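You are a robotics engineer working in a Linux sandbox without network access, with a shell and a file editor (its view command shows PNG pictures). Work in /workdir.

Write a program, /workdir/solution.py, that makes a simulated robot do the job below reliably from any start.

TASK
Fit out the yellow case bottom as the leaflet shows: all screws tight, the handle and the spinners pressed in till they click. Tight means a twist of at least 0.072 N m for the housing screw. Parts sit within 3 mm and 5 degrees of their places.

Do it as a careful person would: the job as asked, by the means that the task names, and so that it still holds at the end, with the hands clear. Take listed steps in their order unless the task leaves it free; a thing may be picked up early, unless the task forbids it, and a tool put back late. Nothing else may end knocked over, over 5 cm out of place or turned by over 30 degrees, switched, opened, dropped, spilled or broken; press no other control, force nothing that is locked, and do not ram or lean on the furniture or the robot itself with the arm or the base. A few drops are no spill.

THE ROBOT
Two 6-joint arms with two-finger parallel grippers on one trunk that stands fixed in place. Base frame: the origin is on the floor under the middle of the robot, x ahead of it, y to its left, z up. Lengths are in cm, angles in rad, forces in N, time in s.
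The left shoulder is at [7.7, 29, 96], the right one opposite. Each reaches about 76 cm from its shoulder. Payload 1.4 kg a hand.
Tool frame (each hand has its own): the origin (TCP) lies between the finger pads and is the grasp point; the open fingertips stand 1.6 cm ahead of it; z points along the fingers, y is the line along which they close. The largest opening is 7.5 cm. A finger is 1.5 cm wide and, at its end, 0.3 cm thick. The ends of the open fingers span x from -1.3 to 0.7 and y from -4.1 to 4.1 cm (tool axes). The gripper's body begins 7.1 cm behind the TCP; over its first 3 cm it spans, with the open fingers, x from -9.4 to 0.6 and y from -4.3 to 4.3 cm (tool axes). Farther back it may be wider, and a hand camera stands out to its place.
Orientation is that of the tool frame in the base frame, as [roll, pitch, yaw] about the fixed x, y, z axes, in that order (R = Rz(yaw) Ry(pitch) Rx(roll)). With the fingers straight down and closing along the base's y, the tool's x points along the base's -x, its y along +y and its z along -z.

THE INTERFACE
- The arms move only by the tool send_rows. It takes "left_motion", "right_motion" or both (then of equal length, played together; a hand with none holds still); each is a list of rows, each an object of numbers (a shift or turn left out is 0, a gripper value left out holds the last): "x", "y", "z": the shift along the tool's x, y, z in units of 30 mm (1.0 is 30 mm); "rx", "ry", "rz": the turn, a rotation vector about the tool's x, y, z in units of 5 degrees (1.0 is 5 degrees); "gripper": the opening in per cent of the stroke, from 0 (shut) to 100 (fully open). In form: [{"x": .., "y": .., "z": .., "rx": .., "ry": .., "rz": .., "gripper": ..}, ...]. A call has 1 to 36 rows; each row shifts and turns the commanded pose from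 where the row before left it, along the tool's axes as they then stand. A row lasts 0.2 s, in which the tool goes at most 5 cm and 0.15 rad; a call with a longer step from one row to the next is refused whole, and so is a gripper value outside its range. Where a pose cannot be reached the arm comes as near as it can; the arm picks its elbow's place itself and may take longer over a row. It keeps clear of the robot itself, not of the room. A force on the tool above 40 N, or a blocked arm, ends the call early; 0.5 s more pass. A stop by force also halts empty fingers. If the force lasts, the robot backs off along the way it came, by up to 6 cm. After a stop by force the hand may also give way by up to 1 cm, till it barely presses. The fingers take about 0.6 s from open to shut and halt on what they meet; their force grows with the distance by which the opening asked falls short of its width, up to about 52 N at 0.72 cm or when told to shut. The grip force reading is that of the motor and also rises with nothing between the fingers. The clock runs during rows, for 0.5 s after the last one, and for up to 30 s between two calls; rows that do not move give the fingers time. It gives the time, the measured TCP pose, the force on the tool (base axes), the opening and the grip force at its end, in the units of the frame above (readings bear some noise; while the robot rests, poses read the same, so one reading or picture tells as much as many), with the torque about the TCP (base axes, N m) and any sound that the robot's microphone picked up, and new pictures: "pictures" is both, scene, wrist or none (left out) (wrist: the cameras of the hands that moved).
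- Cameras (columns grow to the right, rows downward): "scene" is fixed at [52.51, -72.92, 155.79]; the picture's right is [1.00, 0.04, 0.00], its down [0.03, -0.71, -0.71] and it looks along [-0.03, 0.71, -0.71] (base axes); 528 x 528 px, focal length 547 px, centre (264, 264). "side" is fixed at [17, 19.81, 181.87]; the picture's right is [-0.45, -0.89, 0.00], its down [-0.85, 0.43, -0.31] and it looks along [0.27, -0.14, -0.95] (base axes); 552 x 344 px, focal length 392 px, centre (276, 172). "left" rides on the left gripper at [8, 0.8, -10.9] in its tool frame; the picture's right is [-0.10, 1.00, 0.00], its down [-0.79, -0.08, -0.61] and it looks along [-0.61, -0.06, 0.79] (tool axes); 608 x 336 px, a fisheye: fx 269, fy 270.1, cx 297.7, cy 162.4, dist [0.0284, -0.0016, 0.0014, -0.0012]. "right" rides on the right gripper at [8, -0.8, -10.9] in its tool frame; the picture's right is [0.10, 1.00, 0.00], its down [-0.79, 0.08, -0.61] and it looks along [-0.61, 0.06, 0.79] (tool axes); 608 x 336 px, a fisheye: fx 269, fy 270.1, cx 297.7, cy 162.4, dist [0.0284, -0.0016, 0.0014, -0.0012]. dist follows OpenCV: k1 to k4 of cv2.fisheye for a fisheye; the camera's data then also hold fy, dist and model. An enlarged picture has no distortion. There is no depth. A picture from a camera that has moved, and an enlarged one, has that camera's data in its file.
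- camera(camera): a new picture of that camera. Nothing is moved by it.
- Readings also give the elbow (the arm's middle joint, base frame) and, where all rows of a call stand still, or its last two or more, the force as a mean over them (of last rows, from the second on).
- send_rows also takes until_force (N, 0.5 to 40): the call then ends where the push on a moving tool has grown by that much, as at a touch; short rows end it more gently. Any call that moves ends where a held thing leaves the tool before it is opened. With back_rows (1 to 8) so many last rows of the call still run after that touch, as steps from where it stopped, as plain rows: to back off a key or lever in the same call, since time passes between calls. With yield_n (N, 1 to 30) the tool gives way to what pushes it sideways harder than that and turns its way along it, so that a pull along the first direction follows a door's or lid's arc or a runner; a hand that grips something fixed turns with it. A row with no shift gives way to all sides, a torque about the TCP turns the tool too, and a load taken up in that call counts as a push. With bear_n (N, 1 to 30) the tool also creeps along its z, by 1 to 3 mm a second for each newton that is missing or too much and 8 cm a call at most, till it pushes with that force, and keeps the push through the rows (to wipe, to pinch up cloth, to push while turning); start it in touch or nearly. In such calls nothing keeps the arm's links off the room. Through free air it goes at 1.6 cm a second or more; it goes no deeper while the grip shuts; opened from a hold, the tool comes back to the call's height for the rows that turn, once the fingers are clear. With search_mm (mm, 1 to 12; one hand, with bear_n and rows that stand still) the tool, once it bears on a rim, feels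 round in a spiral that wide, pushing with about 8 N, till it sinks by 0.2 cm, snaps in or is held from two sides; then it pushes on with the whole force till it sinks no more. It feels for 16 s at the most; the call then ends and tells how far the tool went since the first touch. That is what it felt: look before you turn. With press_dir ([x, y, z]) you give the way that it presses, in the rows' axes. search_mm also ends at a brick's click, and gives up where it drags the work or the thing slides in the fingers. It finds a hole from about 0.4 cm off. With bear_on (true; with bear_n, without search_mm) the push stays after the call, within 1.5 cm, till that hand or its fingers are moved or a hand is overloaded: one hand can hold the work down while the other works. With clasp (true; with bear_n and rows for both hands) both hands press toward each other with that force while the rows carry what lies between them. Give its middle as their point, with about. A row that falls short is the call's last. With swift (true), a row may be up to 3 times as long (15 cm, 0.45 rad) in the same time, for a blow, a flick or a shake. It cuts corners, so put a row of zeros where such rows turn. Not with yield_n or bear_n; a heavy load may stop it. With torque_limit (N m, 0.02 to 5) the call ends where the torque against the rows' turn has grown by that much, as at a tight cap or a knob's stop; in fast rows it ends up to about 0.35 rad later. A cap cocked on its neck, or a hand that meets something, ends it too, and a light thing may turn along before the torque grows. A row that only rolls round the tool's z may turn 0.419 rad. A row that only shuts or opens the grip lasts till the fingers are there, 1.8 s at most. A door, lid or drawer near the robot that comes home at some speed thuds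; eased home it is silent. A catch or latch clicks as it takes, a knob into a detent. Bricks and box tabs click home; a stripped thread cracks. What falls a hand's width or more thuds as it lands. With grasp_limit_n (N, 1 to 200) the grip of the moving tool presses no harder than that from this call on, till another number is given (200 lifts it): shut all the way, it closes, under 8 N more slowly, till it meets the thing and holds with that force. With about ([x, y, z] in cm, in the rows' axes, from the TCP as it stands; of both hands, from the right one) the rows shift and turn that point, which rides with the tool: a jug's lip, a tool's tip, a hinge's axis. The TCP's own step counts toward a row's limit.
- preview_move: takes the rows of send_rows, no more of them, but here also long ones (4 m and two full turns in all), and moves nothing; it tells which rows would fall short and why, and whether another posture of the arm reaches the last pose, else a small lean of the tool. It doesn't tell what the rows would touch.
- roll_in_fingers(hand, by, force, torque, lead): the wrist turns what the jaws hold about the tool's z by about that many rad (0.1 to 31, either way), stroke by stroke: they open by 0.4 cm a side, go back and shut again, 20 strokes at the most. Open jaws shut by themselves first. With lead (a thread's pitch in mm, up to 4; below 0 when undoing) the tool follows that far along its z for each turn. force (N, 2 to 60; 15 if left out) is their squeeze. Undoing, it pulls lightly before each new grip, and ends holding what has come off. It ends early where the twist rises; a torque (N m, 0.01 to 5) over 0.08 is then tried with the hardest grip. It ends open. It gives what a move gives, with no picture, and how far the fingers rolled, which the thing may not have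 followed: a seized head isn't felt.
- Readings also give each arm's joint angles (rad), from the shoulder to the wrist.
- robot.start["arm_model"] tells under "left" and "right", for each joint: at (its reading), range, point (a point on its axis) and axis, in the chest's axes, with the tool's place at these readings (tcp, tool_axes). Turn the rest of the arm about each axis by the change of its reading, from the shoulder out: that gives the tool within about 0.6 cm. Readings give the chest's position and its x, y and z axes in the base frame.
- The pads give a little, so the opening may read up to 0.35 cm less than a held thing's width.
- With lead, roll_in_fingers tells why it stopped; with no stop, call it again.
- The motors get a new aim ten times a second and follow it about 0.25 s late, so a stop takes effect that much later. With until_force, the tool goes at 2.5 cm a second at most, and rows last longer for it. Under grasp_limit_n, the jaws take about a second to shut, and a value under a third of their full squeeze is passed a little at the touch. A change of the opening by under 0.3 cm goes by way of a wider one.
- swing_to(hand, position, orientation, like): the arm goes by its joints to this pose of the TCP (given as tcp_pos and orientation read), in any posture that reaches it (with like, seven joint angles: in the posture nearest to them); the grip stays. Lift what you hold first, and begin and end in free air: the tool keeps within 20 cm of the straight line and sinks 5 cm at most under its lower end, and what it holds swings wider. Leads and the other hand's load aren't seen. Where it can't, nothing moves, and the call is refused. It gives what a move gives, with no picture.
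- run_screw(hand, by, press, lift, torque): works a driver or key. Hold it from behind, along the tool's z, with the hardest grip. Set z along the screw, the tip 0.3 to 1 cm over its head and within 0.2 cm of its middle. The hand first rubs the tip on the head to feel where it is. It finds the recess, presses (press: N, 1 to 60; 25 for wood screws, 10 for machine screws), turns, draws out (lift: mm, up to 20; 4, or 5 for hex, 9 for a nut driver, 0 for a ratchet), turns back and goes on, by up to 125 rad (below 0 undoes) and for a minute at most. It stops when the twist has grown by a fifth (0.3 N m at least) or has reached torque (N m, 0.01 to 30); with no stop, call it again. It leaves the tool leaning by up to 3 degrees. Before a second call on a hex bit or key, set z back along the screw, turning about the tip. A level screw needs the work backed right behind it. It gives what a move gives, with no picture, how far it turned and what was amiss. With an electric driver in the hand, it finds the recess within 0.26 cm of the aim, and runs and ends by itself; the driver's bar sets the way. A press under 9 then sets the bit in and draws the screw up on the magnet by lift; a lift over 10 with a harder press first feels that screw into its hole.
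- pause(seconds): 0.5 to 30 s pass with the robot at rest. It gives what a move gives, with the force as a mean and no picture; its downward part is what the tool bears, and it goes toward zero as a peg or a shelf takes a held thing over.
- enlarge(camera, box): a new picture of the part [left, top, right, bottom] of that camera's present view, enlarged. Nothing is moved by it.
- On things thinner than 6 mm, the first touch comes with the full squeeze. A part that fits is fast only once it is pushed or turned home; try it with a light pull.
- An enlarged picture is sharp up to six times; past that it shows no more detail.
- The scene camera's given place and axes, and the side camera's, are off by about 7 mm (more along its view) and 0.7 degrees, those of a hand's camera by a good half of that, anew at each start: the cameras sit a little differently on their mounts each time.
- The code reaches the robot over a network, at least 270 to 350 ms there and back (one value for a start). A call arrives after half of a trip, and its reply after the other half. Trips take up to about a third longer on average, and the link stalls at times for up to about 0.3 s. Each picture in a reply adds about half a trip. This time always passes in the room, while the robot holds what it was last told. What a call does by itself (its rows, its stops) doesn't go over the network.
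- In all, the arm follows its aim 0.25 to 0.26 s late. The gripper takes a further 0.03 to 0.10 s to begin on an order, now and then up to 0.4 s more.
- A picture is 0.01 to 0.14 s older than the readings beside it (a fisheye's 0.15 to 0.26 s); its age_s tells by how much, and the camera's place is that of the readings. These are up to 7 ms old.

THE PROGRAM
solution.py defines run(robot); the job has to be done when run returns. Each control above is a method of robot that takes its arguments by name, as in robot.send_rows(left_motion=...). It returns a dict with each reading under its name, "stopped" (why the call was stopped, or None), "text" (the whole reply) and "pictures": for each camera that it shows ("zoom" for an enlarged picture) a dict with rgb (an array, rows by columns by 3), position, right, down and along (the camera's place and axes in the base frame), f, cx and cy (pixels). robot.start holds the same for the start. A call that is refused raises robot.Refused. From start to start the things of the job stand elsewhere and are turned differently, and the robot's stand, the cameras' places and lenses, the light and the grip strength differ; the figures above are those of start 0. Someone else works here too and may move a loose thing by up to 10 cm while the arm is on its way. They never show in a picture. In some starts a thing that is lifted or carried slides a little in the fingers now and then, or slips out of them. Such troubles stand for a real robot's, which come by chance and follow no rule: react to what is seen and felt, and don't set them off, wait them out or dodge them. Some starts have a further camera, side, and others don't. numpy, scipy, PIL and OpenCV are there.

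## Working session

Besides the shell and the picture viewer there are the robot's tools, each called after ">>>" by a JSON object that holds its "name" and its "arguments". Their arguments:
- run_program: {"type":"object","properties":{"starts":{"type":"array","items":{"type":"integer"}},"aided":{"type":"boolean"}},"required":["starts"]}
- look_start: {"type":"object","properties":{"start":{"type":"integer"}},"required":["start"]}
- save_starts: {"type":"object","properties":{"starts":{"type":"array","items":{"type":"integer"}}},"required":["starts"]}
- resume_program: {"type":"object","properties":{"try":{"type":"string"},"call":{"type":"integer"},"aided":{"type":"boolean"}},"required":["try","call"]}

Start 0 reads:
t: 0.0
left_tcp_pos: [30.37, 13.5, 98.41]
left_orientation: [-3.131, 0.0, 3.136]
left_contact_force: [0.5, 0.1, 0.2]
left_ft_torque: [-0.03, 0.01, 0.01]
left_width: 7.52
left_grip_force: 0.1
left_joint angles: [0.517, 0.223, 0.0, 1.56, 1.354, 1.562, 0.511]
left_elbow: [12.85, 25.91, 121.55]
right_tcp_pos: [27.01, -45.21, 98.09]
right_orientation: [-3.124, -0.002, 3.138]
right_contact_force: [-0.1, 0.1, 0.2]
right_ft_torque: [-0.05, -0.01, -0.02]
right_width: 7.49
right_grip_force: 0.1
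right_joint angles: [-0.531, 0.086, 0.0, 1.735, 1.316, 1.587, -0.527]
right_elbow: [9.29, -32.14, 122.32]
chest position: [0.01, 0.0, 95.99]
chest axes: [[1.0, -0.0004, 0.0], [0.0004, 1.0, 0.0], [0.0, 0.0, 1.0]]
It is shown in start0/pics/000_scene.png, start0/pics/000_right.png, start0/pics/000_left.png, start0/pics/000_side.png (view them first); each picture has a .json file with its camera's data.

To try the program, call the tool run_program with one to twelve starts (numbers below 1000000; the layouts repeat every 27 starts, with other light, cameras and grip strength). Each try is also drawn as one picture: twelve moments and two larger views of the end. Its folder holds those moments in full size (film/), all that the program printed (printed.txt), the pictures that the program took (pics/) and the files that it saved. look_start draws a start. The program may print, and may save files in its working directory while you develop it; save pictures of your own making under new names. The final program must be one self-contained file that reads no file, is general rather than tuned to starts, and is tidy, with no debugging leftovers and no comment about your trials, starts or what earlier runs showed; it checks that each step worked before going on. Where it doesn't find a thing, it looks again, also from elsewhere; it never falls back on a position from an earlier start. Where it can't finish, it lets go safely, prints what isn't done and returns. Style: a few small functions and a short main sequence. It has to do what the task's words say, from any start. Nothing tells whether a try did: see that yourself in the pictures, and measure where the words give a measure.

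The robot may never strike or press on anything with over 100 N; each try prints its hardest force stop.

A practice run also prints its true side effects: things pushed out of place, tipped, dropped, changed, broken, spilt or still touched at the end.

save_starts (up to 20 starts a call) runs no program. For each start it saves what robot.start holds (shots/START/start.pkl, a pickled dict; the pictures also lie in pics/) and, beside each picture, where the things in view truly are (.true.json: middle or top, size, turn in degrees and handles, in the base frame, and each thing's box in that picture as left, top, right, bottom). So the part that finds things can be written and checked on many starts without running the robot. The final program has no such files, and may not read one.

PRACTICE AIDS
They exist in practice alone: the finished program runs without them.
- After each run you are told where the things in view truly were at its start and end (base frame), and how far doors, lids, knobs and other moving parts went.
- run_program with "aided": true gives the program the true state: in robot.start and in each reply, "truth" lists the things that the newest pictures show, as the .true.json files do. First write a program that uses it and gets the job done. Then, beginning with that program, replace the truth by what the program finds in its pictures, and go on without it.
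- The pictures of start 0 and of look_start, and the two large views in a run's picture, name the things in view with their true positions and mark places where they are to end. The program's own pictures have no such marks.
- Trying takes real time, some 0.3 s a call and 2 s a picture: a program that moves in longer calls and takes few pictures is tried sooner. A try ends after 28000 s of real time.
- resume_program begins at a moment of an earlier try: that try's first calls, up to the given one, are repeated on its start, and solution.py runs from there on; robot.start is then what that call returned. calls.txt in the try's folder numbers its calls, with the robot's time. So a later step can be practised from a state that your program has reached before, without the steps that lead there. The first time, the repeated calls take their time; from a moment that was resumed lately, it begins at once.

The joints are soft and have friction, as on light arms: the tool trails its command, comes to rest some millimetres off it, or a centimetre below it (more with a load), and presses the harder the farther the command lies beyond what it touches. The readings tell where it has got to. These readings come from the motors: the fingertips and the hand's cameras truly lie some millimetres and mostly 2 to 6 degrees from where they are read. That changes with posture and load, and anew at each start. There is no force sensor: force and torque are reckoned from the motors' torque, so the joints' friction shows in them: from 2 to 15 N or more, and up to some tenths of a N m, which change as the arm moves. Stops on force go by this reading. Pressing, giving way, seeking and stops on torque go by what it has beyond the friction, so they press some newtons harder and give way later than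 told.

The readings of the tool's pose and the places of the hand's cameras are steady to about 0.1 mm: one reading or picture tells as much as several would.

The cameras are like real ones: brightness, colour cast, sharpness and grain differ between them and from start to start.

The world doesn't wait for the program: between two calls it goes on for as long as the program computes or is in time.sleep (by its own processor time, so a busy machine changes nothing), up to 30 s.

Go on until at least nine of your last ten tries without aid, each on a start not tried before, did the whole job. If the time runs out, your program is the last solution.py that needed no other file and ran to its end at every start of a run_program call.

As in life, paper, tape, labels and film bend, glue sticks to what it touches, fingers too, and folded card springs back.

```bash
cd /workdir; ls -laR . | head -50; cat start0/pics/*.json; nproc; free -g; python3 -c "import numpy, scipy, cv2, PIL; print(numpy.__version__, scipy.__version__, cv2.__version__, PIL.__version__)"
```

```text
.:
total 16
drwxr-xr-x  4 agent agent 4096 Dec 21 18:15 .
drwxr-xr-x 22 root  root  4096 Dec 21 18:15 ..
drwxr-xr-x  2 agent agent 4096 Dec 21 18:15 pics
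drwxr-xr-x  3 agent agent 4096 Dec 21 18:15 start0

./pics:
total 8
drwxr-xr-x 2 agent agent 4096 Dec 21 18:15 .
drwxr-xr-x 4 agent agent 4096 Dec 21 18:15 ..

./start0:
total 12
drwxr-xr-x 3 agent agent 4096 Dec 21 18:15 .
drwxr-xr-x 4 agent agent 4096 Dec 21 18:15 ..
drwxr-xr-x 2 agent agent 4096 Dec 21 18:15 pics

./start0/pics:
total 1208
drwxr-xr-x 2 agent agent   4096 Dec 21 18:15 .
drwxr-xr-x 3 agent agent   4096 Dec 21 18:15 ..
-rw-r--r-- 1 agent agent    273 Jan  1  1970 000_left.json
-rw-r--r-- 1 agent agent 267652 Jan  1  1970 000_left.png
-rw-r--r-- 1 agent agent    273 Jan  1  1970 000_right.json
-rw-r--r-- 1 agent agent 266983 Jan  1  1970 000_right.png
-rw-r--r-- 1 agent agent    196 Jan  1  1970 000_scene.json
-rw-r--r-- 1 agent agent 378311 Jan  1  1970 000_scene.png
-rw-r--r-- 1 agent agent    196 Jan  1  1970 000_side.json
-rw-r--r-- 1 agent agent 287713 Jan  1  1970 000_side.png
{"position": [22.35, 14.45, 109.36], "right": [0.1033, 0.9946, -0.0113], "down": [0.7874, -0.075, 0.6118], "along": [0.6076, -0.0721, -0.791], "f": 269.0, "cx": 297.7, "cy": 162.4, "fy": 270.1, "dist": [0.0284, -0.0016, 0.0014, -0.0012], "model": "fisheye", "age_s": 0.173}{"position": [19.06, -45.74, 109.08], "right": [-0.0924, 0.9956, -0.0177], "down": [0.7887, 0.084, 0.6091], "along": [0.6079, 0.0422, -0.793], "f": 269.0, "cx": 297.7, "cy": 162.4, "fy": 270.1, "dist": [0.0284, -0.0016, 0.0014, -0.0012], "model": "fisheye", "age_s": 0.215}{"position": [52.51, -72.92, 155.79], "right": [0.9993, 0.0366, 0.0], "down": [0.0259, -0.7064, -0.7074], "along": [-0.0259, 0.7069, -0.7069], "f": 546.6, "cx": 264.0, "cy": 264.0, "age_s": 0.025}{"position": [17.0, 19.81, 181.87], "right": [-0.4484, -0.8938, 0.0], "down": [-0.8506, 0.4267, -0.3072], "along": [0.2746, -0.1377, -0.9517], "f":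 392.1, "cx": 276.0, "cy": 172.0, "age_s": 0.042}2
               total        used        free      shared  buff/cache   available
Mem:               3           0           3           0           0           3
Swap:              0           0           0
2.3.5 1.16.1 4.12.0 12.3.0
```

View /workdir/start0/pics/000_scene.png

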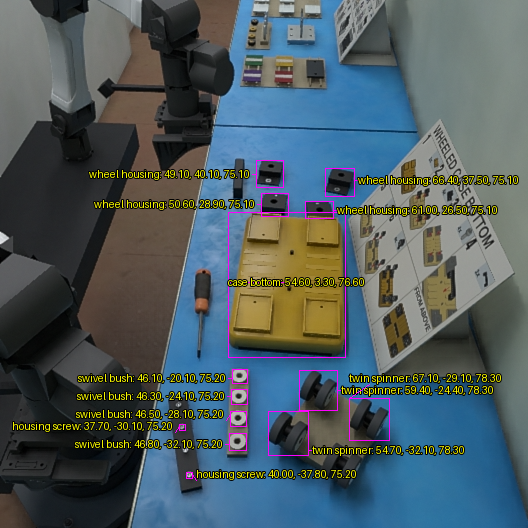

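View /workdir/start0/pics/000_right.png

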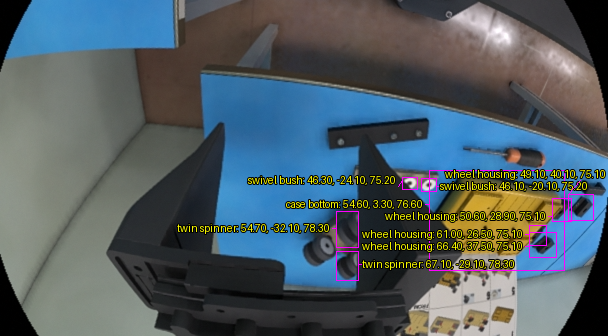

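View /workdir/start0/pics/000_left.png

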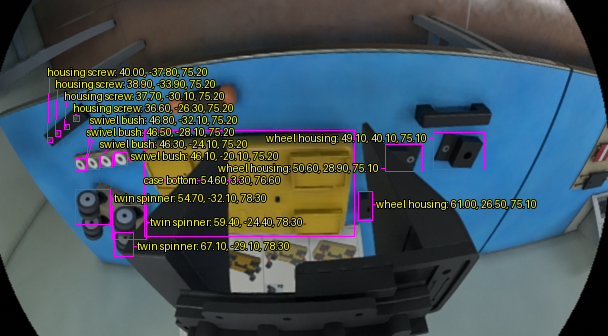

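View /workdir/start0/pics/000_side.png

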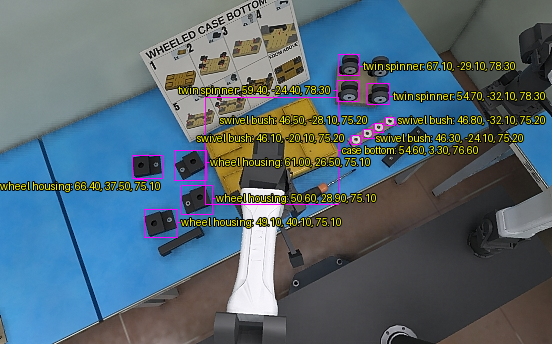

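```bash
cd /workdir; cat > solution.py <<'EOF'
import numpy as np, pickle
from PIL import Image
def run(robot):
    s = robot.start
    print({k:(v if k not in('pictures',) else list(v)) for k,v in s.items()})
    print([m for m in dir(robot)])
    for cam, box in [("scene",[345,110,525,380]),("scene",[350,130,450,260]),("scene",[420,130,520,260]),("scene",[350,240,450,370]),("scene",[400,200,500,330]),("side",[130,0,320,150]),("side",[135,30,225,120]),("side",[215,0,315,100]),("scene",[220,200,360,360]),("scene",[220,145,360,230]),("scene",[160,360,270,500]),("scene",[260,360,400,500]),("scene",[160,260,260,370])]:
        r = robot.enlarge(camera=cam, box=box)
        z = r["pictures"]["zoom"]
        print({k:v for k,v in z.items() if k!='rgb'}, z['rgb'].shape, r['text'])
EOF
```

```text
(no output)
```

>>> {"name": "run_program", "arguments": {"starts": [0], "aided": true}}

```text
start 0: the program ran to its end; ended at 6 s after 13 calls; force stops 0; side effects: none; picture: runs/001_start0/film.png
truly, at the start (base frame, cm): case bottom middle [54.6, 3.3, 76.6], turned -92.0 degrees; swivel bush middle [46.1, -20.1, 75.2], turned -87.0 degrees; swivel bush middle [46.3, -24.1, 75.2], turned -87.0 degrees; wheel housing middle [50.6, 28.9, 75.1], turned -95.0 degrees; wheel housing middle [49.1, 40.1, 75.1], turned 83.0 degrees; swivel bush middle [46.5, -28.1, 75.2], turned -87.0 degrees; wheel housing middle [61.0, 26.5, 75.1], turned -86.0 degrees; swivel bush middle [46.8, -32.1, 75.2], turned -87.0 degrees; wheel housing middle [66.4, 37.5, 75.1], turned 74.0 degrees; housing screw middle [36.6, -26.3, 75.2], turned -73.0 degrees; twin spinner middle [59.4, -24.4, 78.3], turned -121.0 degrees; housing screw middle [37.7, -30.1, 75.2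], turned -73.0 degrees; twin spinner middle [54.7, -32.1, 78.3], turned -121.0 degrees; housing screw middle [38.9, -33.9, 75.2], turned -73.0 degrees; twin spinner middle [67.1, -29.1, 78.3], turned -121.0 degrees; housing screw middle [40.0, -37.8, 75.2], turned -73.0 degrees
truly, at the end (base frame, cm): case bottom middle [54.6, 3.3, 76.6], turned -92.0 degrees; swivel bush middle [46.1, -20.1, 75.2], turned -87.0 degrees; swivel bush middle [46.3, -24.1, 75.2], turned -87.0 degrees; wheel housing middle [50.6, 28.9, 75.1], turned -95.0 degrees; wheel housing middle [49.1, 40.1, 75.1], turned 83.0 degrees; swivel bush middle [46.5, -28.1, 75.2], turned -87.0 degrees; wheel housing middle [61.0, 26.5, 75.1], turned -86.0 degrees; swivel bush middle [46.8, -32.1, 75.2], turned -87.0 degrees; wheel housing middle [66.4, 37.5, 75.1], turned 74.0 degrees; housing screw middle [36.6, -26.3, 75.2], turned -73.0 degrees; twin spinner middle [59.4, -24.4, 78.3], turned -121.0 degrees; housing screw middle [37.7, -30.1, 75.2], turned -73.0 degrees; twin spinner middle [54.7, -32.1, 78.3], turned -121.0 degrees; housing screw middle [38.9, -33.9, 75.2], turned -73.0 degrees; twin spinner middle [67.1, -29.1, 78.3], turned -121.0 degrees; housing screw middle [40.0, -37.8, 75.2], turned -73.0 degrees
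ng': array([-0.0259,  0.7069, -0.7069]), 'f': 2220.0, 'cx': -491.4, 'cy': 259.9, 'age_s': 0.018} (528, 528, 3) 4.06 times; it has an f, cx and cy of its own
{'position': array([ 17.  ,  19.81, 181.87]), 'right': array([-0.4484, -0.8938,  0.    ]), 'down': array([-0.8506,  0.4267, -0.3072]), 'along': array([ 0.2746, -0.1377, -0.9517]), 'f': 899.1, 'cx': 393.0, 'cy': 394.5, 'age_s': 0.038} (344, 552, 3) 2.29 times; it has an f, cx and cy of its own
{'position': array([ 17.  ,  19.81, 181.87]), 'right': array([-0.4484, -0.8938,  0.    ]), 'down': array([-0.8506,  0.4267, -0.3072]), 'along': array([ 0.2746, -0.1377, -0.9517]), 'f': 1498.5, 'cx': 642.9, 'cy': 542.8, 'age_s': 0.044} (344, 552, 3) 3.82 times; it has an f, cx and cy of its own
{'position': array([ 17.  ,  19.81, 181.87]), 'right': array([-0.4484, -0.8938,  0.    ]), 'down': array([-0.8506,  0.4267, -0.3072]), 'along': array([ 0.2746, -0.1377, -0.9517]), 'f': 1348.7, 'cx': 313.8, 'cy': 591.7, 'age_s': 0.027} (344, 552, 3) 3.44 times; it has an f, cx and cy of its own
{'position': array([ 52.51, -72.92, 155.79]), 'right': array([0.9993, 0.0366, 0.    ]), 'down': array([ 0.0259, -0.7064, -0.7074]), 'along': array([-0.0259,  0.7069, -0.7069]), 'f': 1803.8, 'cx': 178.2, 'cy': 211.2, 'age_s': 0.038} (528, 528, 3) 3.30 times; it has an f, cx and cy of its own
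{'position': array([ 52.51, -72.92, 155.79]), 'right': array([0.9993, 0.0366, 0.    ]), 'down': array([ 0.0259, -0.7064, -0.7074]), 'along': array([-0.0259,  0.7069, -0.7069]), 'f': 2061.5, 'cx': 165.9, 'cy': 552.5, 'age_s': 0.041} (528, 528, 3) 3.77 times; it has an f, cx and cy of its own
{'position': array([ 52.51, -72.92, 155.79]), 'right': array([0.9993, 0.0366, 0.    ]), 'down': array([ 0.0259, -0.7064, -0.7074]), 'along': array([-0.0259,  0.7069, -0.7069]), 'f': 2061.5, 'cx': 448.8, 'cy': -362.1, 'age_s': 0.024} (528, 528, 3) 3.77 times; it has an f, cx and cy of its own
{'position': array([ 52.51, -72.92, 155.79]), 'right': array([0.9993, 0.0366, 0.    ]), 'down': array([ 0.0259, -0.7064, -0.7074]), 'along': array([-0.0259,  0.7069, -0.7069]), 'f': 2061.5, 'cx': 15.1, 'cy': -362.1, 'age_s': 0.027} (528, 528, 3) 3.77 times; it has an f, cx and cy of its own
{'position': array([ 52.51, -72.92, 155.79]), 'right': array([0.9993, 0.0366, 0.    ]), 'down': array([ 0.0259, -0.7064, -0.7074]), 'along': array([-0.0259,  0.7069, -0.7069]), 'f': 2623.7, 'cx': 523.2, 'cy': 19.2, 'age_s': 0.02} (528, 528, 3) 4.80 times; it has an f, cx and cy of its own
```

>>> {"name": "save_starts", "arguments": {"starts": [0,1,2,3,4,5,6,7,8,9,10,11,12,13]}}

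```text
shots/0: start.pkl, pics/000_scene.true.json, pics/000_right.true.json, pics/000_left.true.json, pics/000_side.true.json
shots/1: start.pkl, pics/000_scene.true.json, pics/000_right.true.json, pics/000_left.true.json, pics/000_side.true.json
shots/2: start.pkl, pics/000_scene.true.json, pics/000_right.true.json, pics/000_left.true.json, pics/000_side.true.json
shots/3: start.pkl, pics/000_scene.true.json, pics/000_right.true.json, pics/000_left.true.json, pics/000_side.true.json
shots/4: start.pkl, pics/000_scene.true.json, pics/000_right.true.json, pics/000_left.true.json, pics/000_side.true.json
shots/5: start.pkl, pics/000_scene.true.json, pics/000_right.true.json, pics/000_left.true.json, pics/000_side.true.json
shots/6: start.pkl, pics/000_scene.true.json, pics/000_right.true.json, pics/000_left.true.json, pics/000_side.true.json
shots/7: start.pkl, pics/000_scene.true.json, pics/000_right.true.json, pics/000_left.true.json, pics/000_side.true.json
shots/8: start.pkl, pics/000_scene.true.json, pics/000_right.true.json, pics/000_left.true.json, pics/000_side.true.json
shots/9: start.pkl, pics/000_scene.true.json, pics/000_right.true.json, pics/000_left.true.json, pics/000_side.true.json
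shots/10: start.pkl, pics/000_scene.true.json, pics/000_right.true.json, pics/000_left.true.json, pics/000_side.true.json
shots/11: start.pkl, pics/000_scene.true.json, pics/000_right.true.json, pics/000_left.true.json, pics/000_side.true.json
shots/12: start.pkl, pics/000_scene.true.json, pics/000_right.true.json, pics/000_left.true.json, pics/000_side.true.json
shots/13: start.pkl, pics/000_scene.true.json, pics/000_right.true.json, pics/000_left.true.json, pics/000_side.true.json
```

```bash
cd /workdir; ls -R runs | head -80; head -c 9000 runs/001_start0/printed.txt; echo; cat shots/0/pics/000_scene.true.json | head -c 3000; cat runs/001_start0/calls.txt
```

```text
runs:
001_start0

runs/001_start0:
calls.txt
film
film.png
pics
printed.txt
solution.py

runs/001_start0/film:
00_0s.png
01_0s.png
02_0s.png
03_6s.png
04_6s.png
05_6s.png
06_6s.png
07_6s.png
08_6s.png
09_6s.png
10_6s.png
11_6s.png

runs/001_start0/pics:
000_left.json
000_left.png
000_right.json
000_right.png
000_scene.json
000_scene.png
000_side.json
000_side.png
001_zoom.json
001_zoom.png
002_zoom.json
002_zoom.png
003_zoom.json
003_zoom.png
004_zoom.json
004_zoom.png
005_zoom.json
005_zoom.png
006_zoom.json
006_zoom.png
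007_zoom.json
007_zoom.png
008_zoom.json
008_zoom.png
009_zoom.json
009_zoom.png
010_zoom.json
010_zoom.png
011_zoom.json
011_zoom.png
012_zoom.json
012_zoom.png
014_zoom.json
014_zoom.png
{'stopped': None, 'text': 't: 0.0\nleft_tcp_pos: [30.37, 13.5, 98.41]\nleft_orientation: [-3.131, 0.0, 3.136]\nleft_contact_force: [0.5, 0.1, 0.2]\nleft_ft_torque: [-0.03, 0.01, 0.01]\nleft_width: 7.52\nleft_grip_force: 0.1\nleft_joint angles: [0.517, 0.223, 0.0, 1.56, 1.354, 1.562, 0.511]\nleft_elbow: [12.85, 25.91, 121.55]\nright_tcp_pos: [27.01, -45.21, 98.09]\nright_orientation: [-3.124, -0.002, 3.138]\nright_contact_force: [-0.1, 0.1, 0.2]\nright_ft_torque: [-0.05, -0.01, -0.02]\nright_width: 7.49\nright_grip_force: 0.1\nright_joint angles: [-0.531, 0.086, 0.0, 1.735, 1.316, 1.587, -0.527]\nright_elbow: [9.29, -32.14, 122.32]\nchest position: [0.01, 0.0, 95.99]\nchest axes: [[1.0, -0.0004, 0.0], [0.0004, 1.0, 0.0], [0.0, 0.0, 1.0]]', 't': 0.0, 'left_tcp_pos': [30.37, 13.5, 98.41], 'left_orientation': [-3.131, 0.0, 3.136], 'left_contact_force': [0.5, 0.1, 0.2], 'left_ft_torque': [-0.03, 0.01, 0.01], 'left_width': 7.52, 'left_grip_force': 0.1, 'left_joint angles': [0.517, 0.223, 0.0, 1.56, 1.354, 1.562, 0.511], 'left_elbow': [12.85, 25.91, 121.55], 'right_tcp_pos': [27.01, -45.21, 98.09], 'right_orientation': [-3.124, -0.002, 3.138], 'right_contact_force': [-0.1, 0.1, 0.2], 'right_ft_torque': [-0.05, -0.01, -0.02], 'right_width': 7.49, 'right_grip_force': 0.1, 'right_joint angles': [-0.531, 0.086, 0.0, 1.735, 1.316, 1.587, -0.527], 'right_elbow': [9.29, -32.14, 122.32], 'chest position': [0.01, 0.0, 95.99], 'chest axes': [[1.0, -0.0004, 0.0], [0.0004, 1.0, 0.0], [0.0, 0.0, 1.0]], 'truth': [{'name': 'case bottom', 'centre': [54.6, 3.3, 76.6], 'size': [34.0, 21.0, 5.2], 'yaw': -92.0,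 'tilt': 0, 'foot_top_z': [74.0, 79.2]}, {'name': 'swivel bush', 'centre': [46.1, -20.1, 75.2], 'size': [2.6, 2.5, 1.6], 'yaw': -87.0, 'tilt': 0, 'foot_top_z': [74.4, 76.0]}, {'name': 'swivel bush', 'centre': [46.3, -24.1, 75.2], 'size': [2.6, 2.5, 1.6], 'yaw': -87.0, 'tilt': 0, 'foot_top_z': [74.4, 76.0]}, {'name': 'wheel housing', 'centre': [50.6, 28.9, 75.1], 'size': [7.4, 5.6, 2.2], 'yaw': -95.0, 'tilt': 0, 'foot_top_z': [74.0, 76.2]}, {'name': 'wheel housing', 'centre': [49.1, 40.1, 75.1], 'size': [7.4, 5.6, 2.2], 'yaw': 83.0, 'tilt': 0, 'foot_top_z': [74.0, 76.2]}, {'name': 'swivel bush', 'centre': [46.5, -28.1, 75.2], 'size': [2.6, 2.5, 1.6], 'yaw': -87.0, 'tilt': 0, 'foot_top_z': [74.4, 76.0]}, {'name': 'wheel housing', 'centre': [61.0, 26.5, 75.1], 'size': [7.4, 5.6, 2.2], 'yaw': -86.0, 'tilt': 0, 'foot_top_z': [74.0, 76.2]}, {'name': 'swivel bush', 'centre': [46.8, -32.1, 75.2], 'size': [2.6, 2.5, 1.6], 'yaw': -87.0, 'tilt': 0, 'foot_top_z': [74.4, 76.0]}, {'name': 'wheel housing', 'centre': [66.4, 37.5, 75.1], 'size': [7.4, 5.6, 2.2], 'yaw': 74.0, 'tilt': 0, 'foot_top_z': [74.0, 76.2]}, {'name': 'housing screw', 'centre': [36.6, -26.3, 75.2], 'size': [0.9, 0.9, 1.6], 'yaw': -73.0, 'tilt': 0, 'foot_top_z': [74.4, 76.0]}, {'name': 'twin spinner', 'centre': [59.4, -24.4, 78.3], 'size': [5.5, 4.2, 7.9], 'yaw': -121.0, 'tilt': 2, 'foot_top_z': [74.3, 82.4]}, {'name': 'housing screw', 'centre': [37.7, -30.1, 75.2], 'size': [0.9, 0.9, 1.6], 'yaw': -73.0, 'tilt': 0, 'foot_top_z': [74.4, 76.0]}, {'name': 'twin spinner', 'centre': [54.7, -32.1, 78.3], 'size': [5.5, 4.2, 7.9], 'yaw': -121.0, 'tilt': 2, 'foot_top_z': [74.3, 82.4]}, {'name': 'housing screw', 'centre': [38.9, -33.9, 75.2], 'size': [0.9, 0.9, 1.6], 'yaw': -73.0, 'tilt': 0, 'foot_top_z': [74.4, 76.0]}, {'name':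 'twin spinner', 'centre': [67.1, -29.1, 78.3], 'size': [5.5, 4.2, 7.9], 'yaw': -121.0, 'tilt': 2, 'foot_top_z': [74.3, 82.4]}, {'name': 'housing screw', 'centre': [40.0, -37.8, 75.2], 'size': [0.9, 0.9, 1.6], 'yaw': -73.0, 'tilt': 0, 'foot_top_z': [74.4, 76.0]}], 'pictures': ['scene', 'right', 'left', 'side'], 'arm_model': {'left': {'at': [0.51627, 0.22375, 0.0, 1.56015, 1.3535, 1.56207, 0.51156], 'range': [[-2.58309, 3.01942], [-1.53589, 2.05949], [0.0, 0.0], [0.03491, 3.05433], [-1.53589, 1.53589], [0.03491, 3.10669], [-2.05949, 2.05949]], 'point': [[6.0, 30.0, -4.09], [7.74, 29.01, 0.0], [7.74, 29.01, 0.0], [12.83, 26.12, 25.74], [34.76, 13.67, 26.43], [38.22, 11.71, 19.04], [34.79, 13.62, 15.5]], 'axis': [[0.0, 0.0, -1.0], [0.4937, 0.8696, 0.0], [0.0, 0.0, 0.0], [0.4937, 0.8696, 0.0], [0.4937, 0.8696, 0.0], [0.8696, -0.4937, 0.0043], [0.0006, 0.0097, 1.0]], 'slides': [False, False, False, False, False, False, False], 'tcp': [30.38, 13.52, 2.4], 'tool_axes': [[-1.0, 0.0048, 0.0005], [0.0048, 0.9999, -0.0097], [-0.0006, -0.0097, -1.0]]}, 'right': {'at': [-0.53041, 0.08465, 0.0, 1.73416, 1.31545, 1.58598, -0.52657], 'range': [[-2.58309, 3.01942], [-1.53589, 2.05949], [0.0, 0.0], [0.03491, 3.05433], [-1.53589, 1.53589], [0.03491, 3.10669], [-2.05949, 2.05949]], 'point': [[6.0, -30.0, -4.09], [7.73, -31.01, 0.0], [7.73, -31.01, 0.0], [9.65, -32.14, 26.31], [31.41, -44.9, 26.11], [34.86, -46.93, 18.74], [31.45, -44.99, 15.18]], 'axis': [[0.0, 0.0, 1.0], [0.506, 0.8626, 0.0], [0.0, 0.0, 0.0], [0.506, 0.8626, 0.0], [0.506, 0.8626, 0.0], [-0.8625, 0.5059, -0.0074], [-0.0014, -0.0168, -0.9999]], 'slides': [False, False, False, False, False, False, False], 'tcp': [27.03, -45.19, 2.09], 'tool_axes': [[-1.0, 0.0039, 0.0013], [0.0039, 0.9999, -0.0168], [-0.0014, -0.0168, -0.9999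]]}}}
['Refused', '__class__', '__delattr__', '__dict__', '__dir__', '__doc__', '__eq__', '__firstlineno__', '__format__', '__ge__', '__getattr__', '__getattribute__', '__getstate__', '__gt__', '__hash__', '__init__', '__init_subclass__', '__le__', '__lt__', '__module__', '__ne__', '__new__', '__reduce__', '__reduce_ex__', '__repr__', '__setattr__', '__sizeof__', '__static_attributes__', '__str__', '__subclasshook__', '__weakref__', '_answer', '_n', 'start']
{'position': array([ 52.51, -72.92, 155.79]), 'right': array([0.9993, 0.0366, 0.    ]), 'down': array([ 0.0259, -0.7064, -0.7074]), 'along': array([-0.0259,  0.7069, -0.7069]), 'f': 1068.9, 'cx': 11.7, 'cy': 301.2, 'age_s': 0.022} (528, 528, 3) 1.96 times; it has an f, cx and cy of its own
{'position': array([ 52.51, -72.92, 155.79]), 'right': array([0.9993, 0.0366, 0.    ]), 'down': array([ 0.0259, -0.7064, -0.7074]), 'along': array([-0.0259,  0.7069, -0.7069]), 'f': 2220.0, 'cx': -288.4, 'cy': 544.2, 'age_s': 0.039} (528, 528, 3) 4.06 times; it has an f, cx and cy of its own
{'position': array([ 52.51, -72.92, 155.79]), 'right': array([0.9993, 0.0366, 0.    ]), 'down': array([ 0.0259, -0.7064, -0.7074]), 'along': array([-0.0259,  0.7069, -0.7069]), 'f': 2220.0, 'cx': -544.2, 'cy': 544.2, 'age_s': 0.025} (528, 528, 3) 4.06 times; it has an f, cx and cy of its own
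{'position': array([ 52.51, -72.92, 155.79]), 'right': array([0.9993, 0.0366, 0.    ]), 'down': array([ 0.0259, -0.7064, -0.7074]), 'along': array([-0.0259,  0.7069, -0.7069]), 'f': 2220.0, 'cx': -288.4, 'cy': 97.5, 'age_s': 0.048} (528, 528, 3) 4.06 times; it has an f, cx and cy of its own
{'position': array([ 52.51, -72.92, 155.79]), 'right': array([0.9993, 0.0366, 0.    ]), 'down': array([ 0.0259, -0.7064, -0.7074]), 'along': array([-0.0259,  0.7069, -0.7069]), 'f': 2220.0, 'cx': -491.4, 'cy': 259.9, 'age_s': 0.018} (528, 528, 3) 4.06 times; it has an f, cx and cy of its own
{'position': array([ 17.  ,  19.81, 181.87]), 'right': array([-0.4484, -0.8938,  0.    ]), 'down': array([-0.8506,  0.4267, -0.3072]), 'along': array([ 0.2746, -0.1377, -0.9517]), 'f': 899.1, 'cx': 393.0, 'cy': 394.5, 'age_s': 0.038} (344, 552, 3) 2.29 times; it has an f, cx and cy of its own
{'position': array([ 17.  ,  19.81, 181.87]), 'right': array([-0.4484, -0.8938,  0.    ]), 'down': array([-0.8506,  0.4267, -0.3072]), 'along': array([ 0.2746, -0.1377, -0.9517]), 'f': 1498.5, 'cx': 642.9, 'cy': 542.8, 'age_s': 0.044} (344, 552, 3) 3.82 times; it has an f, cx and cy of its own
{'position': array([ 17.  ,  19.81, 181.87]), 'right': array([-0.4484, -0.8938,  0.    ]), 'down': array([-0.8506,  0.4267, -0.3072]), 'along': array([ 0.2746, -0.1377, -0.9517]), 'f': 1348.7, 'cx': 313.8, 'cy': 591.7, 'age_s': 0.027} (344, 552, 3) 3.44 times; it has an f, cx and cy of its own
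{'position': array([ 52.51, -72.92, 155.79]), 'right': array([0.9993, 0.0366, 0.    ]), 'down': array([ 0.0259, -0.7064, -0.7074]), 'along': array([-0.0259,  0.7069, -0.7069]), 'f': 1803.8, 'cx': 178.2, 'cy': 211.2, 'age_s': 0.038} (528, 528, 3) 3.30 times; it has an f, cx and cy of its own
{'position': array([ 52.51, -72.92, 155.79]), 'right': array([0.9993, 0.0366, 0.    ]), 'down': array([ 0.0259, -0.7064, -0.7074]), 'along': array([-0.0259,  0.7069, -0.7069]), 'f': 2061.5, 'cx': 165.9, 'cy': 552.5, 'age_s': 0.041} (528, 528, 3) 3.77 times; it has an f, cx and cy of its own
{'position': array([ 52.51, -72.92, 155.79]), 'right': array([0.9993, 0.0366, 0.    ]), 'down': array([ 0.0259, -0.7064, -0.7074]), 'along': array([-0.0259,  0.7069, -0.7069]), 'f': 2061.5, 'cx': 448.8, 'cy': -362.1, 'age_s': 0.024} (528, 528, 3) 3.77 times; it has an f, cx and cy of its own
{'position': array([ 52.51, -72.92, 155.79]), 'right': array([0.9993, 0.0366, 0.    ]), 'down': arra
{"time_s": 0.0, "things": [{"name": "case bottom", "centre": [54.6, 3.3, 76.6], "size": [34.0, 21.0, 5.2], "yaw": -92.0, "tilt": 0, "foot_top_z": [74.0, 79.2], "box": [228, 212, 345, 357]}, {"name": "swivel bush", "centre": [46.1, -20.1, 75.2], "size": [2.6, 2.5, 1.6], "yaw": -87.0, "tilt": 0, "foot_top_z": [74.4, 76.0], "box": [232, 369, 247, 383]}, {"name": "swivel bush", "centre": [46.3, -24.1, 75.2], "size": [2.6, 2.5, 1.6], "yaw": -87.0, "tilt": 0, "foot_top_z": [74.4, 76.0], "box": [231, 389, 247, 404]}, {"name": "wheel housing", "centre": [50.6, 28.9, 75.1], "size": [7.4, 5.6, 2.2], "yaw": -95.0, "tilt": 0, "foot_top_z": [74.0, 76.2], "box": [261, 193, 288, 216]}, {"name": "wheel housing", "centre": [49.1, 40.1, 75.1], "size": [7.4, 5.6, 2.2], "yaw": 83.0, "tilt": 0, "foot_top_z": [74.0, 76.2], "box": [256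, 160, 283, 187]}, {"name": "swivel bush", "centre": [46.5, -28.1, 75.2], "size": [2.6, 2.5, 1.6], "yaw": -87.0, "tilt": 0, "foot_top_z": [74.4, 76.0], "box": [230, 411, 246, 426]}, {"name": "wheel housing", "centre": [61.0, 26.5, 75.1], "size": [7.4, 5.6, 2.2], "yaw": -86.0, "tilt": 0, "foot_top_z": [74.0, 76.2], "box": [305, 201, 333, 218]}, {"name": "swivel bush", "centre": [46.8, -32.1, 75.2], "size": [2.6, 2.5, 1.6], "yaw": -87.0, "tilt": 0, "foot_top_z": [74.4, 76.0], "box": [229, 433, 246, 450]}, {"name": "wheel housing", "centre": [66.4, 37.5, 75.1], "size": [7.4, 5.6, 2.2], "yaw": 74.0, "tilt": 0, "foot_top_z": [74.0, 76.2], "box": [325, 168, 354, 196]}, {"name": "housing screw", "centre": [36.6, -26.3, 75.2], "size": [0.9, 0.9, 1.6], "yaw": -73.0, "tilt": 0, "foot_top_z": [74.4, 76.0]}, {"name": "twin spinner", "centre": [59.4, -24.4, 78.3], "size": [5.5, 4.2, 7.9], "yaw": -121.0, "tilt": 2, "foot_top_z": [74.3, 82.4], "box": [299, 370, 337, 410]}, {"name": "housing screw", "centre": [37.7, -30.1, 75.2], "size": [0.9, 0.9, 1.6], "yaw": -73.0, "tilt": 0, "foot_top_z": [74.4, 76.0], "box": [179, 424, 185, 430]}, {"name": "twin spinner", "centre": [54.7, -32.1, 78.3], "size": [5.5, 4.2, 7.9], "yaw": -121.0, "tilt": 2, "foot_top_z": [74.3, 82.4], "box": [268, 411, 308, 455]}, {"name": "housing screw", "centre": [38.9, -33.9, 75.2], "size": [0.9, 0.9, 1.6], "yaw": -73.0, "tilt": 0, "foot_top_z": [74.4, 76.0]}, {"name": "twin spinner", "centre": [67.1, -29.1, 78.3], "size": [5.5, 4.2, 7.9], "yaw": -121.0, "tilt": 2, "foot_top_z": [74.3, 82.4], "box": [349, 398, 389, 440]}, {"name": "housing screw", "centre": [40.0, -37.8, 75.2], "size": [0.9, 0.9, 1.6], "yaw": -73.0, "tilt": 0, "foot_top_z": [74.4, 76.0], "box": [186, 472, 192, 478]}]}1 0.2 s enlarge
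2 0.7 s enlarge
3 1.2 s enlarge
4 1.7 s enlarge
5 2.2 s enlarge
6 2.6 s enlarge
7 3.1 s enlarge
8 3.5 s enlarge
9 4.0 s enlarge
10 4.5 s enlarge
11 4.9 s enlarge
12 5.4 s enlarge
13 5.8 s enlarge
```

```bash
cd /workdir; cat > tools_leaf.py <<'EOF'
import cv2, numpy as np, json
from PIL import Image
im=cv2.imread('runs/001_start0/pics/001_zoom.png')
cv2.imwrite('/tmp/a.png',cv2.resize(im,None,fx=2,fy=2,interpolation=cv2.INTER_CUBIC))
im=cv2.imread('runs/001_start0/pics/006_zoom.png')
cv2.imwrite('/tmp/b.png',cv2.resize(im,None,fx=2.5,fy=2.5,interpolation=cv2.INTER_CUBIC))
EOF
python3 tools_leaf.py
```

```text
(no output)
```

View /tmp/a.png

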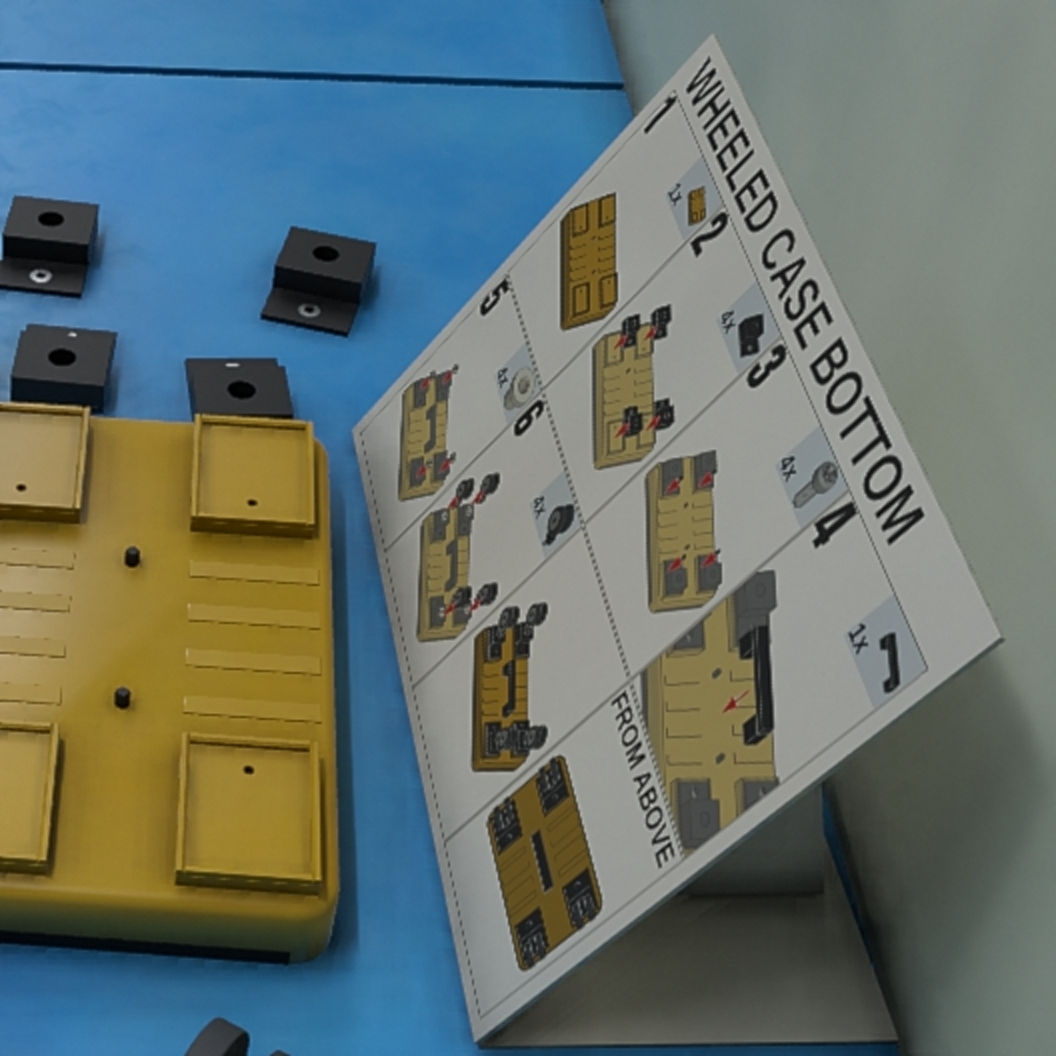

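View /tmp/b.png

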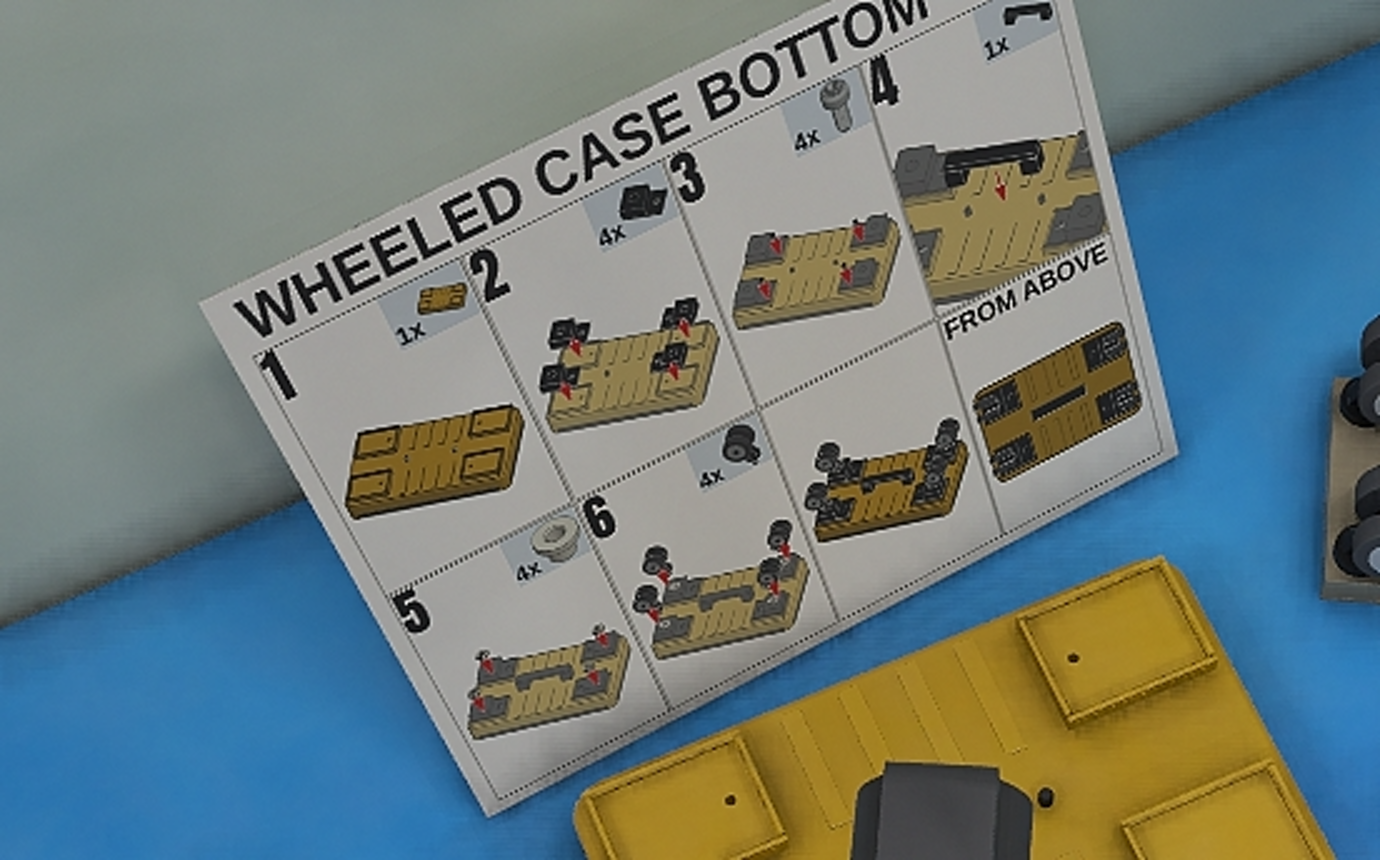

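```bash
cd /workdir; cat > mont.py <<'EOF'
import cv2, numpy as np, sys
# usage: mont.py out cols scale files...
out=sys.argv[1]; cols=int(sys.argv[2]); sc=float(sys.argv[3]); fs=sys.argv[4:]
ims=[cv2.imread(f) for f in fs]
ims=[cv2.resize(i,None,fx=sc,fy=sc,interpolation=cv2.INTER_CUBIC if sc>1 else cv2.INTER_AREA) for i in ims]
h=max(i.shape[0] for i in ims); w=max(i.shape[1] for i in ims)
rows=(len(ims)+cols-1)//cols
M=np.zeros((rows*h,cols*w,3),np.uint8)
for k,i in enumerate(ims):
    cv2.putText(i,'/'.join(fs[k].split('/')[-3:])[-40:],(3,12),cv2.FONT_HERSHEY_SIMPLEX,0.4,(0,255,255),1)
    M[k//cols*h:k//cols*h+i.shape[0],k%cols*w:k%cols*w+i.shape[1]]=i
cv2.imwrite(out,M)
EOF
python3 mont.py /tmp/a.png 2 1.4 runs/001_start0/pics/{010,011,012,014}_zoom.png; python3 mont.py /tmp/b.png 4 0.8 shots/{1,2,3,4,5,6,7,8,9,10,11,12}/pics/000_scene.png; ls shots/*/pics | head -30
```

```text
shots/0/pics:
000_left.json
000_left.png
000_left.true.json
000_right.json
000_right.png
000_right.true.json
000_scene.json
000_scene.png
000_scene.true.json
000_side.json
000_side.png
000_side.true.json

shots/1/pics:
000_left.json
000_left.png
000_left.true.json
000_right.json
000_right.png
000_right.true.json
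000_scene.json
000_scene.png
000_scene.true.json
000_side.json
000_side.png
000_side.true.json

shots/10/pics:
000_left.json
```

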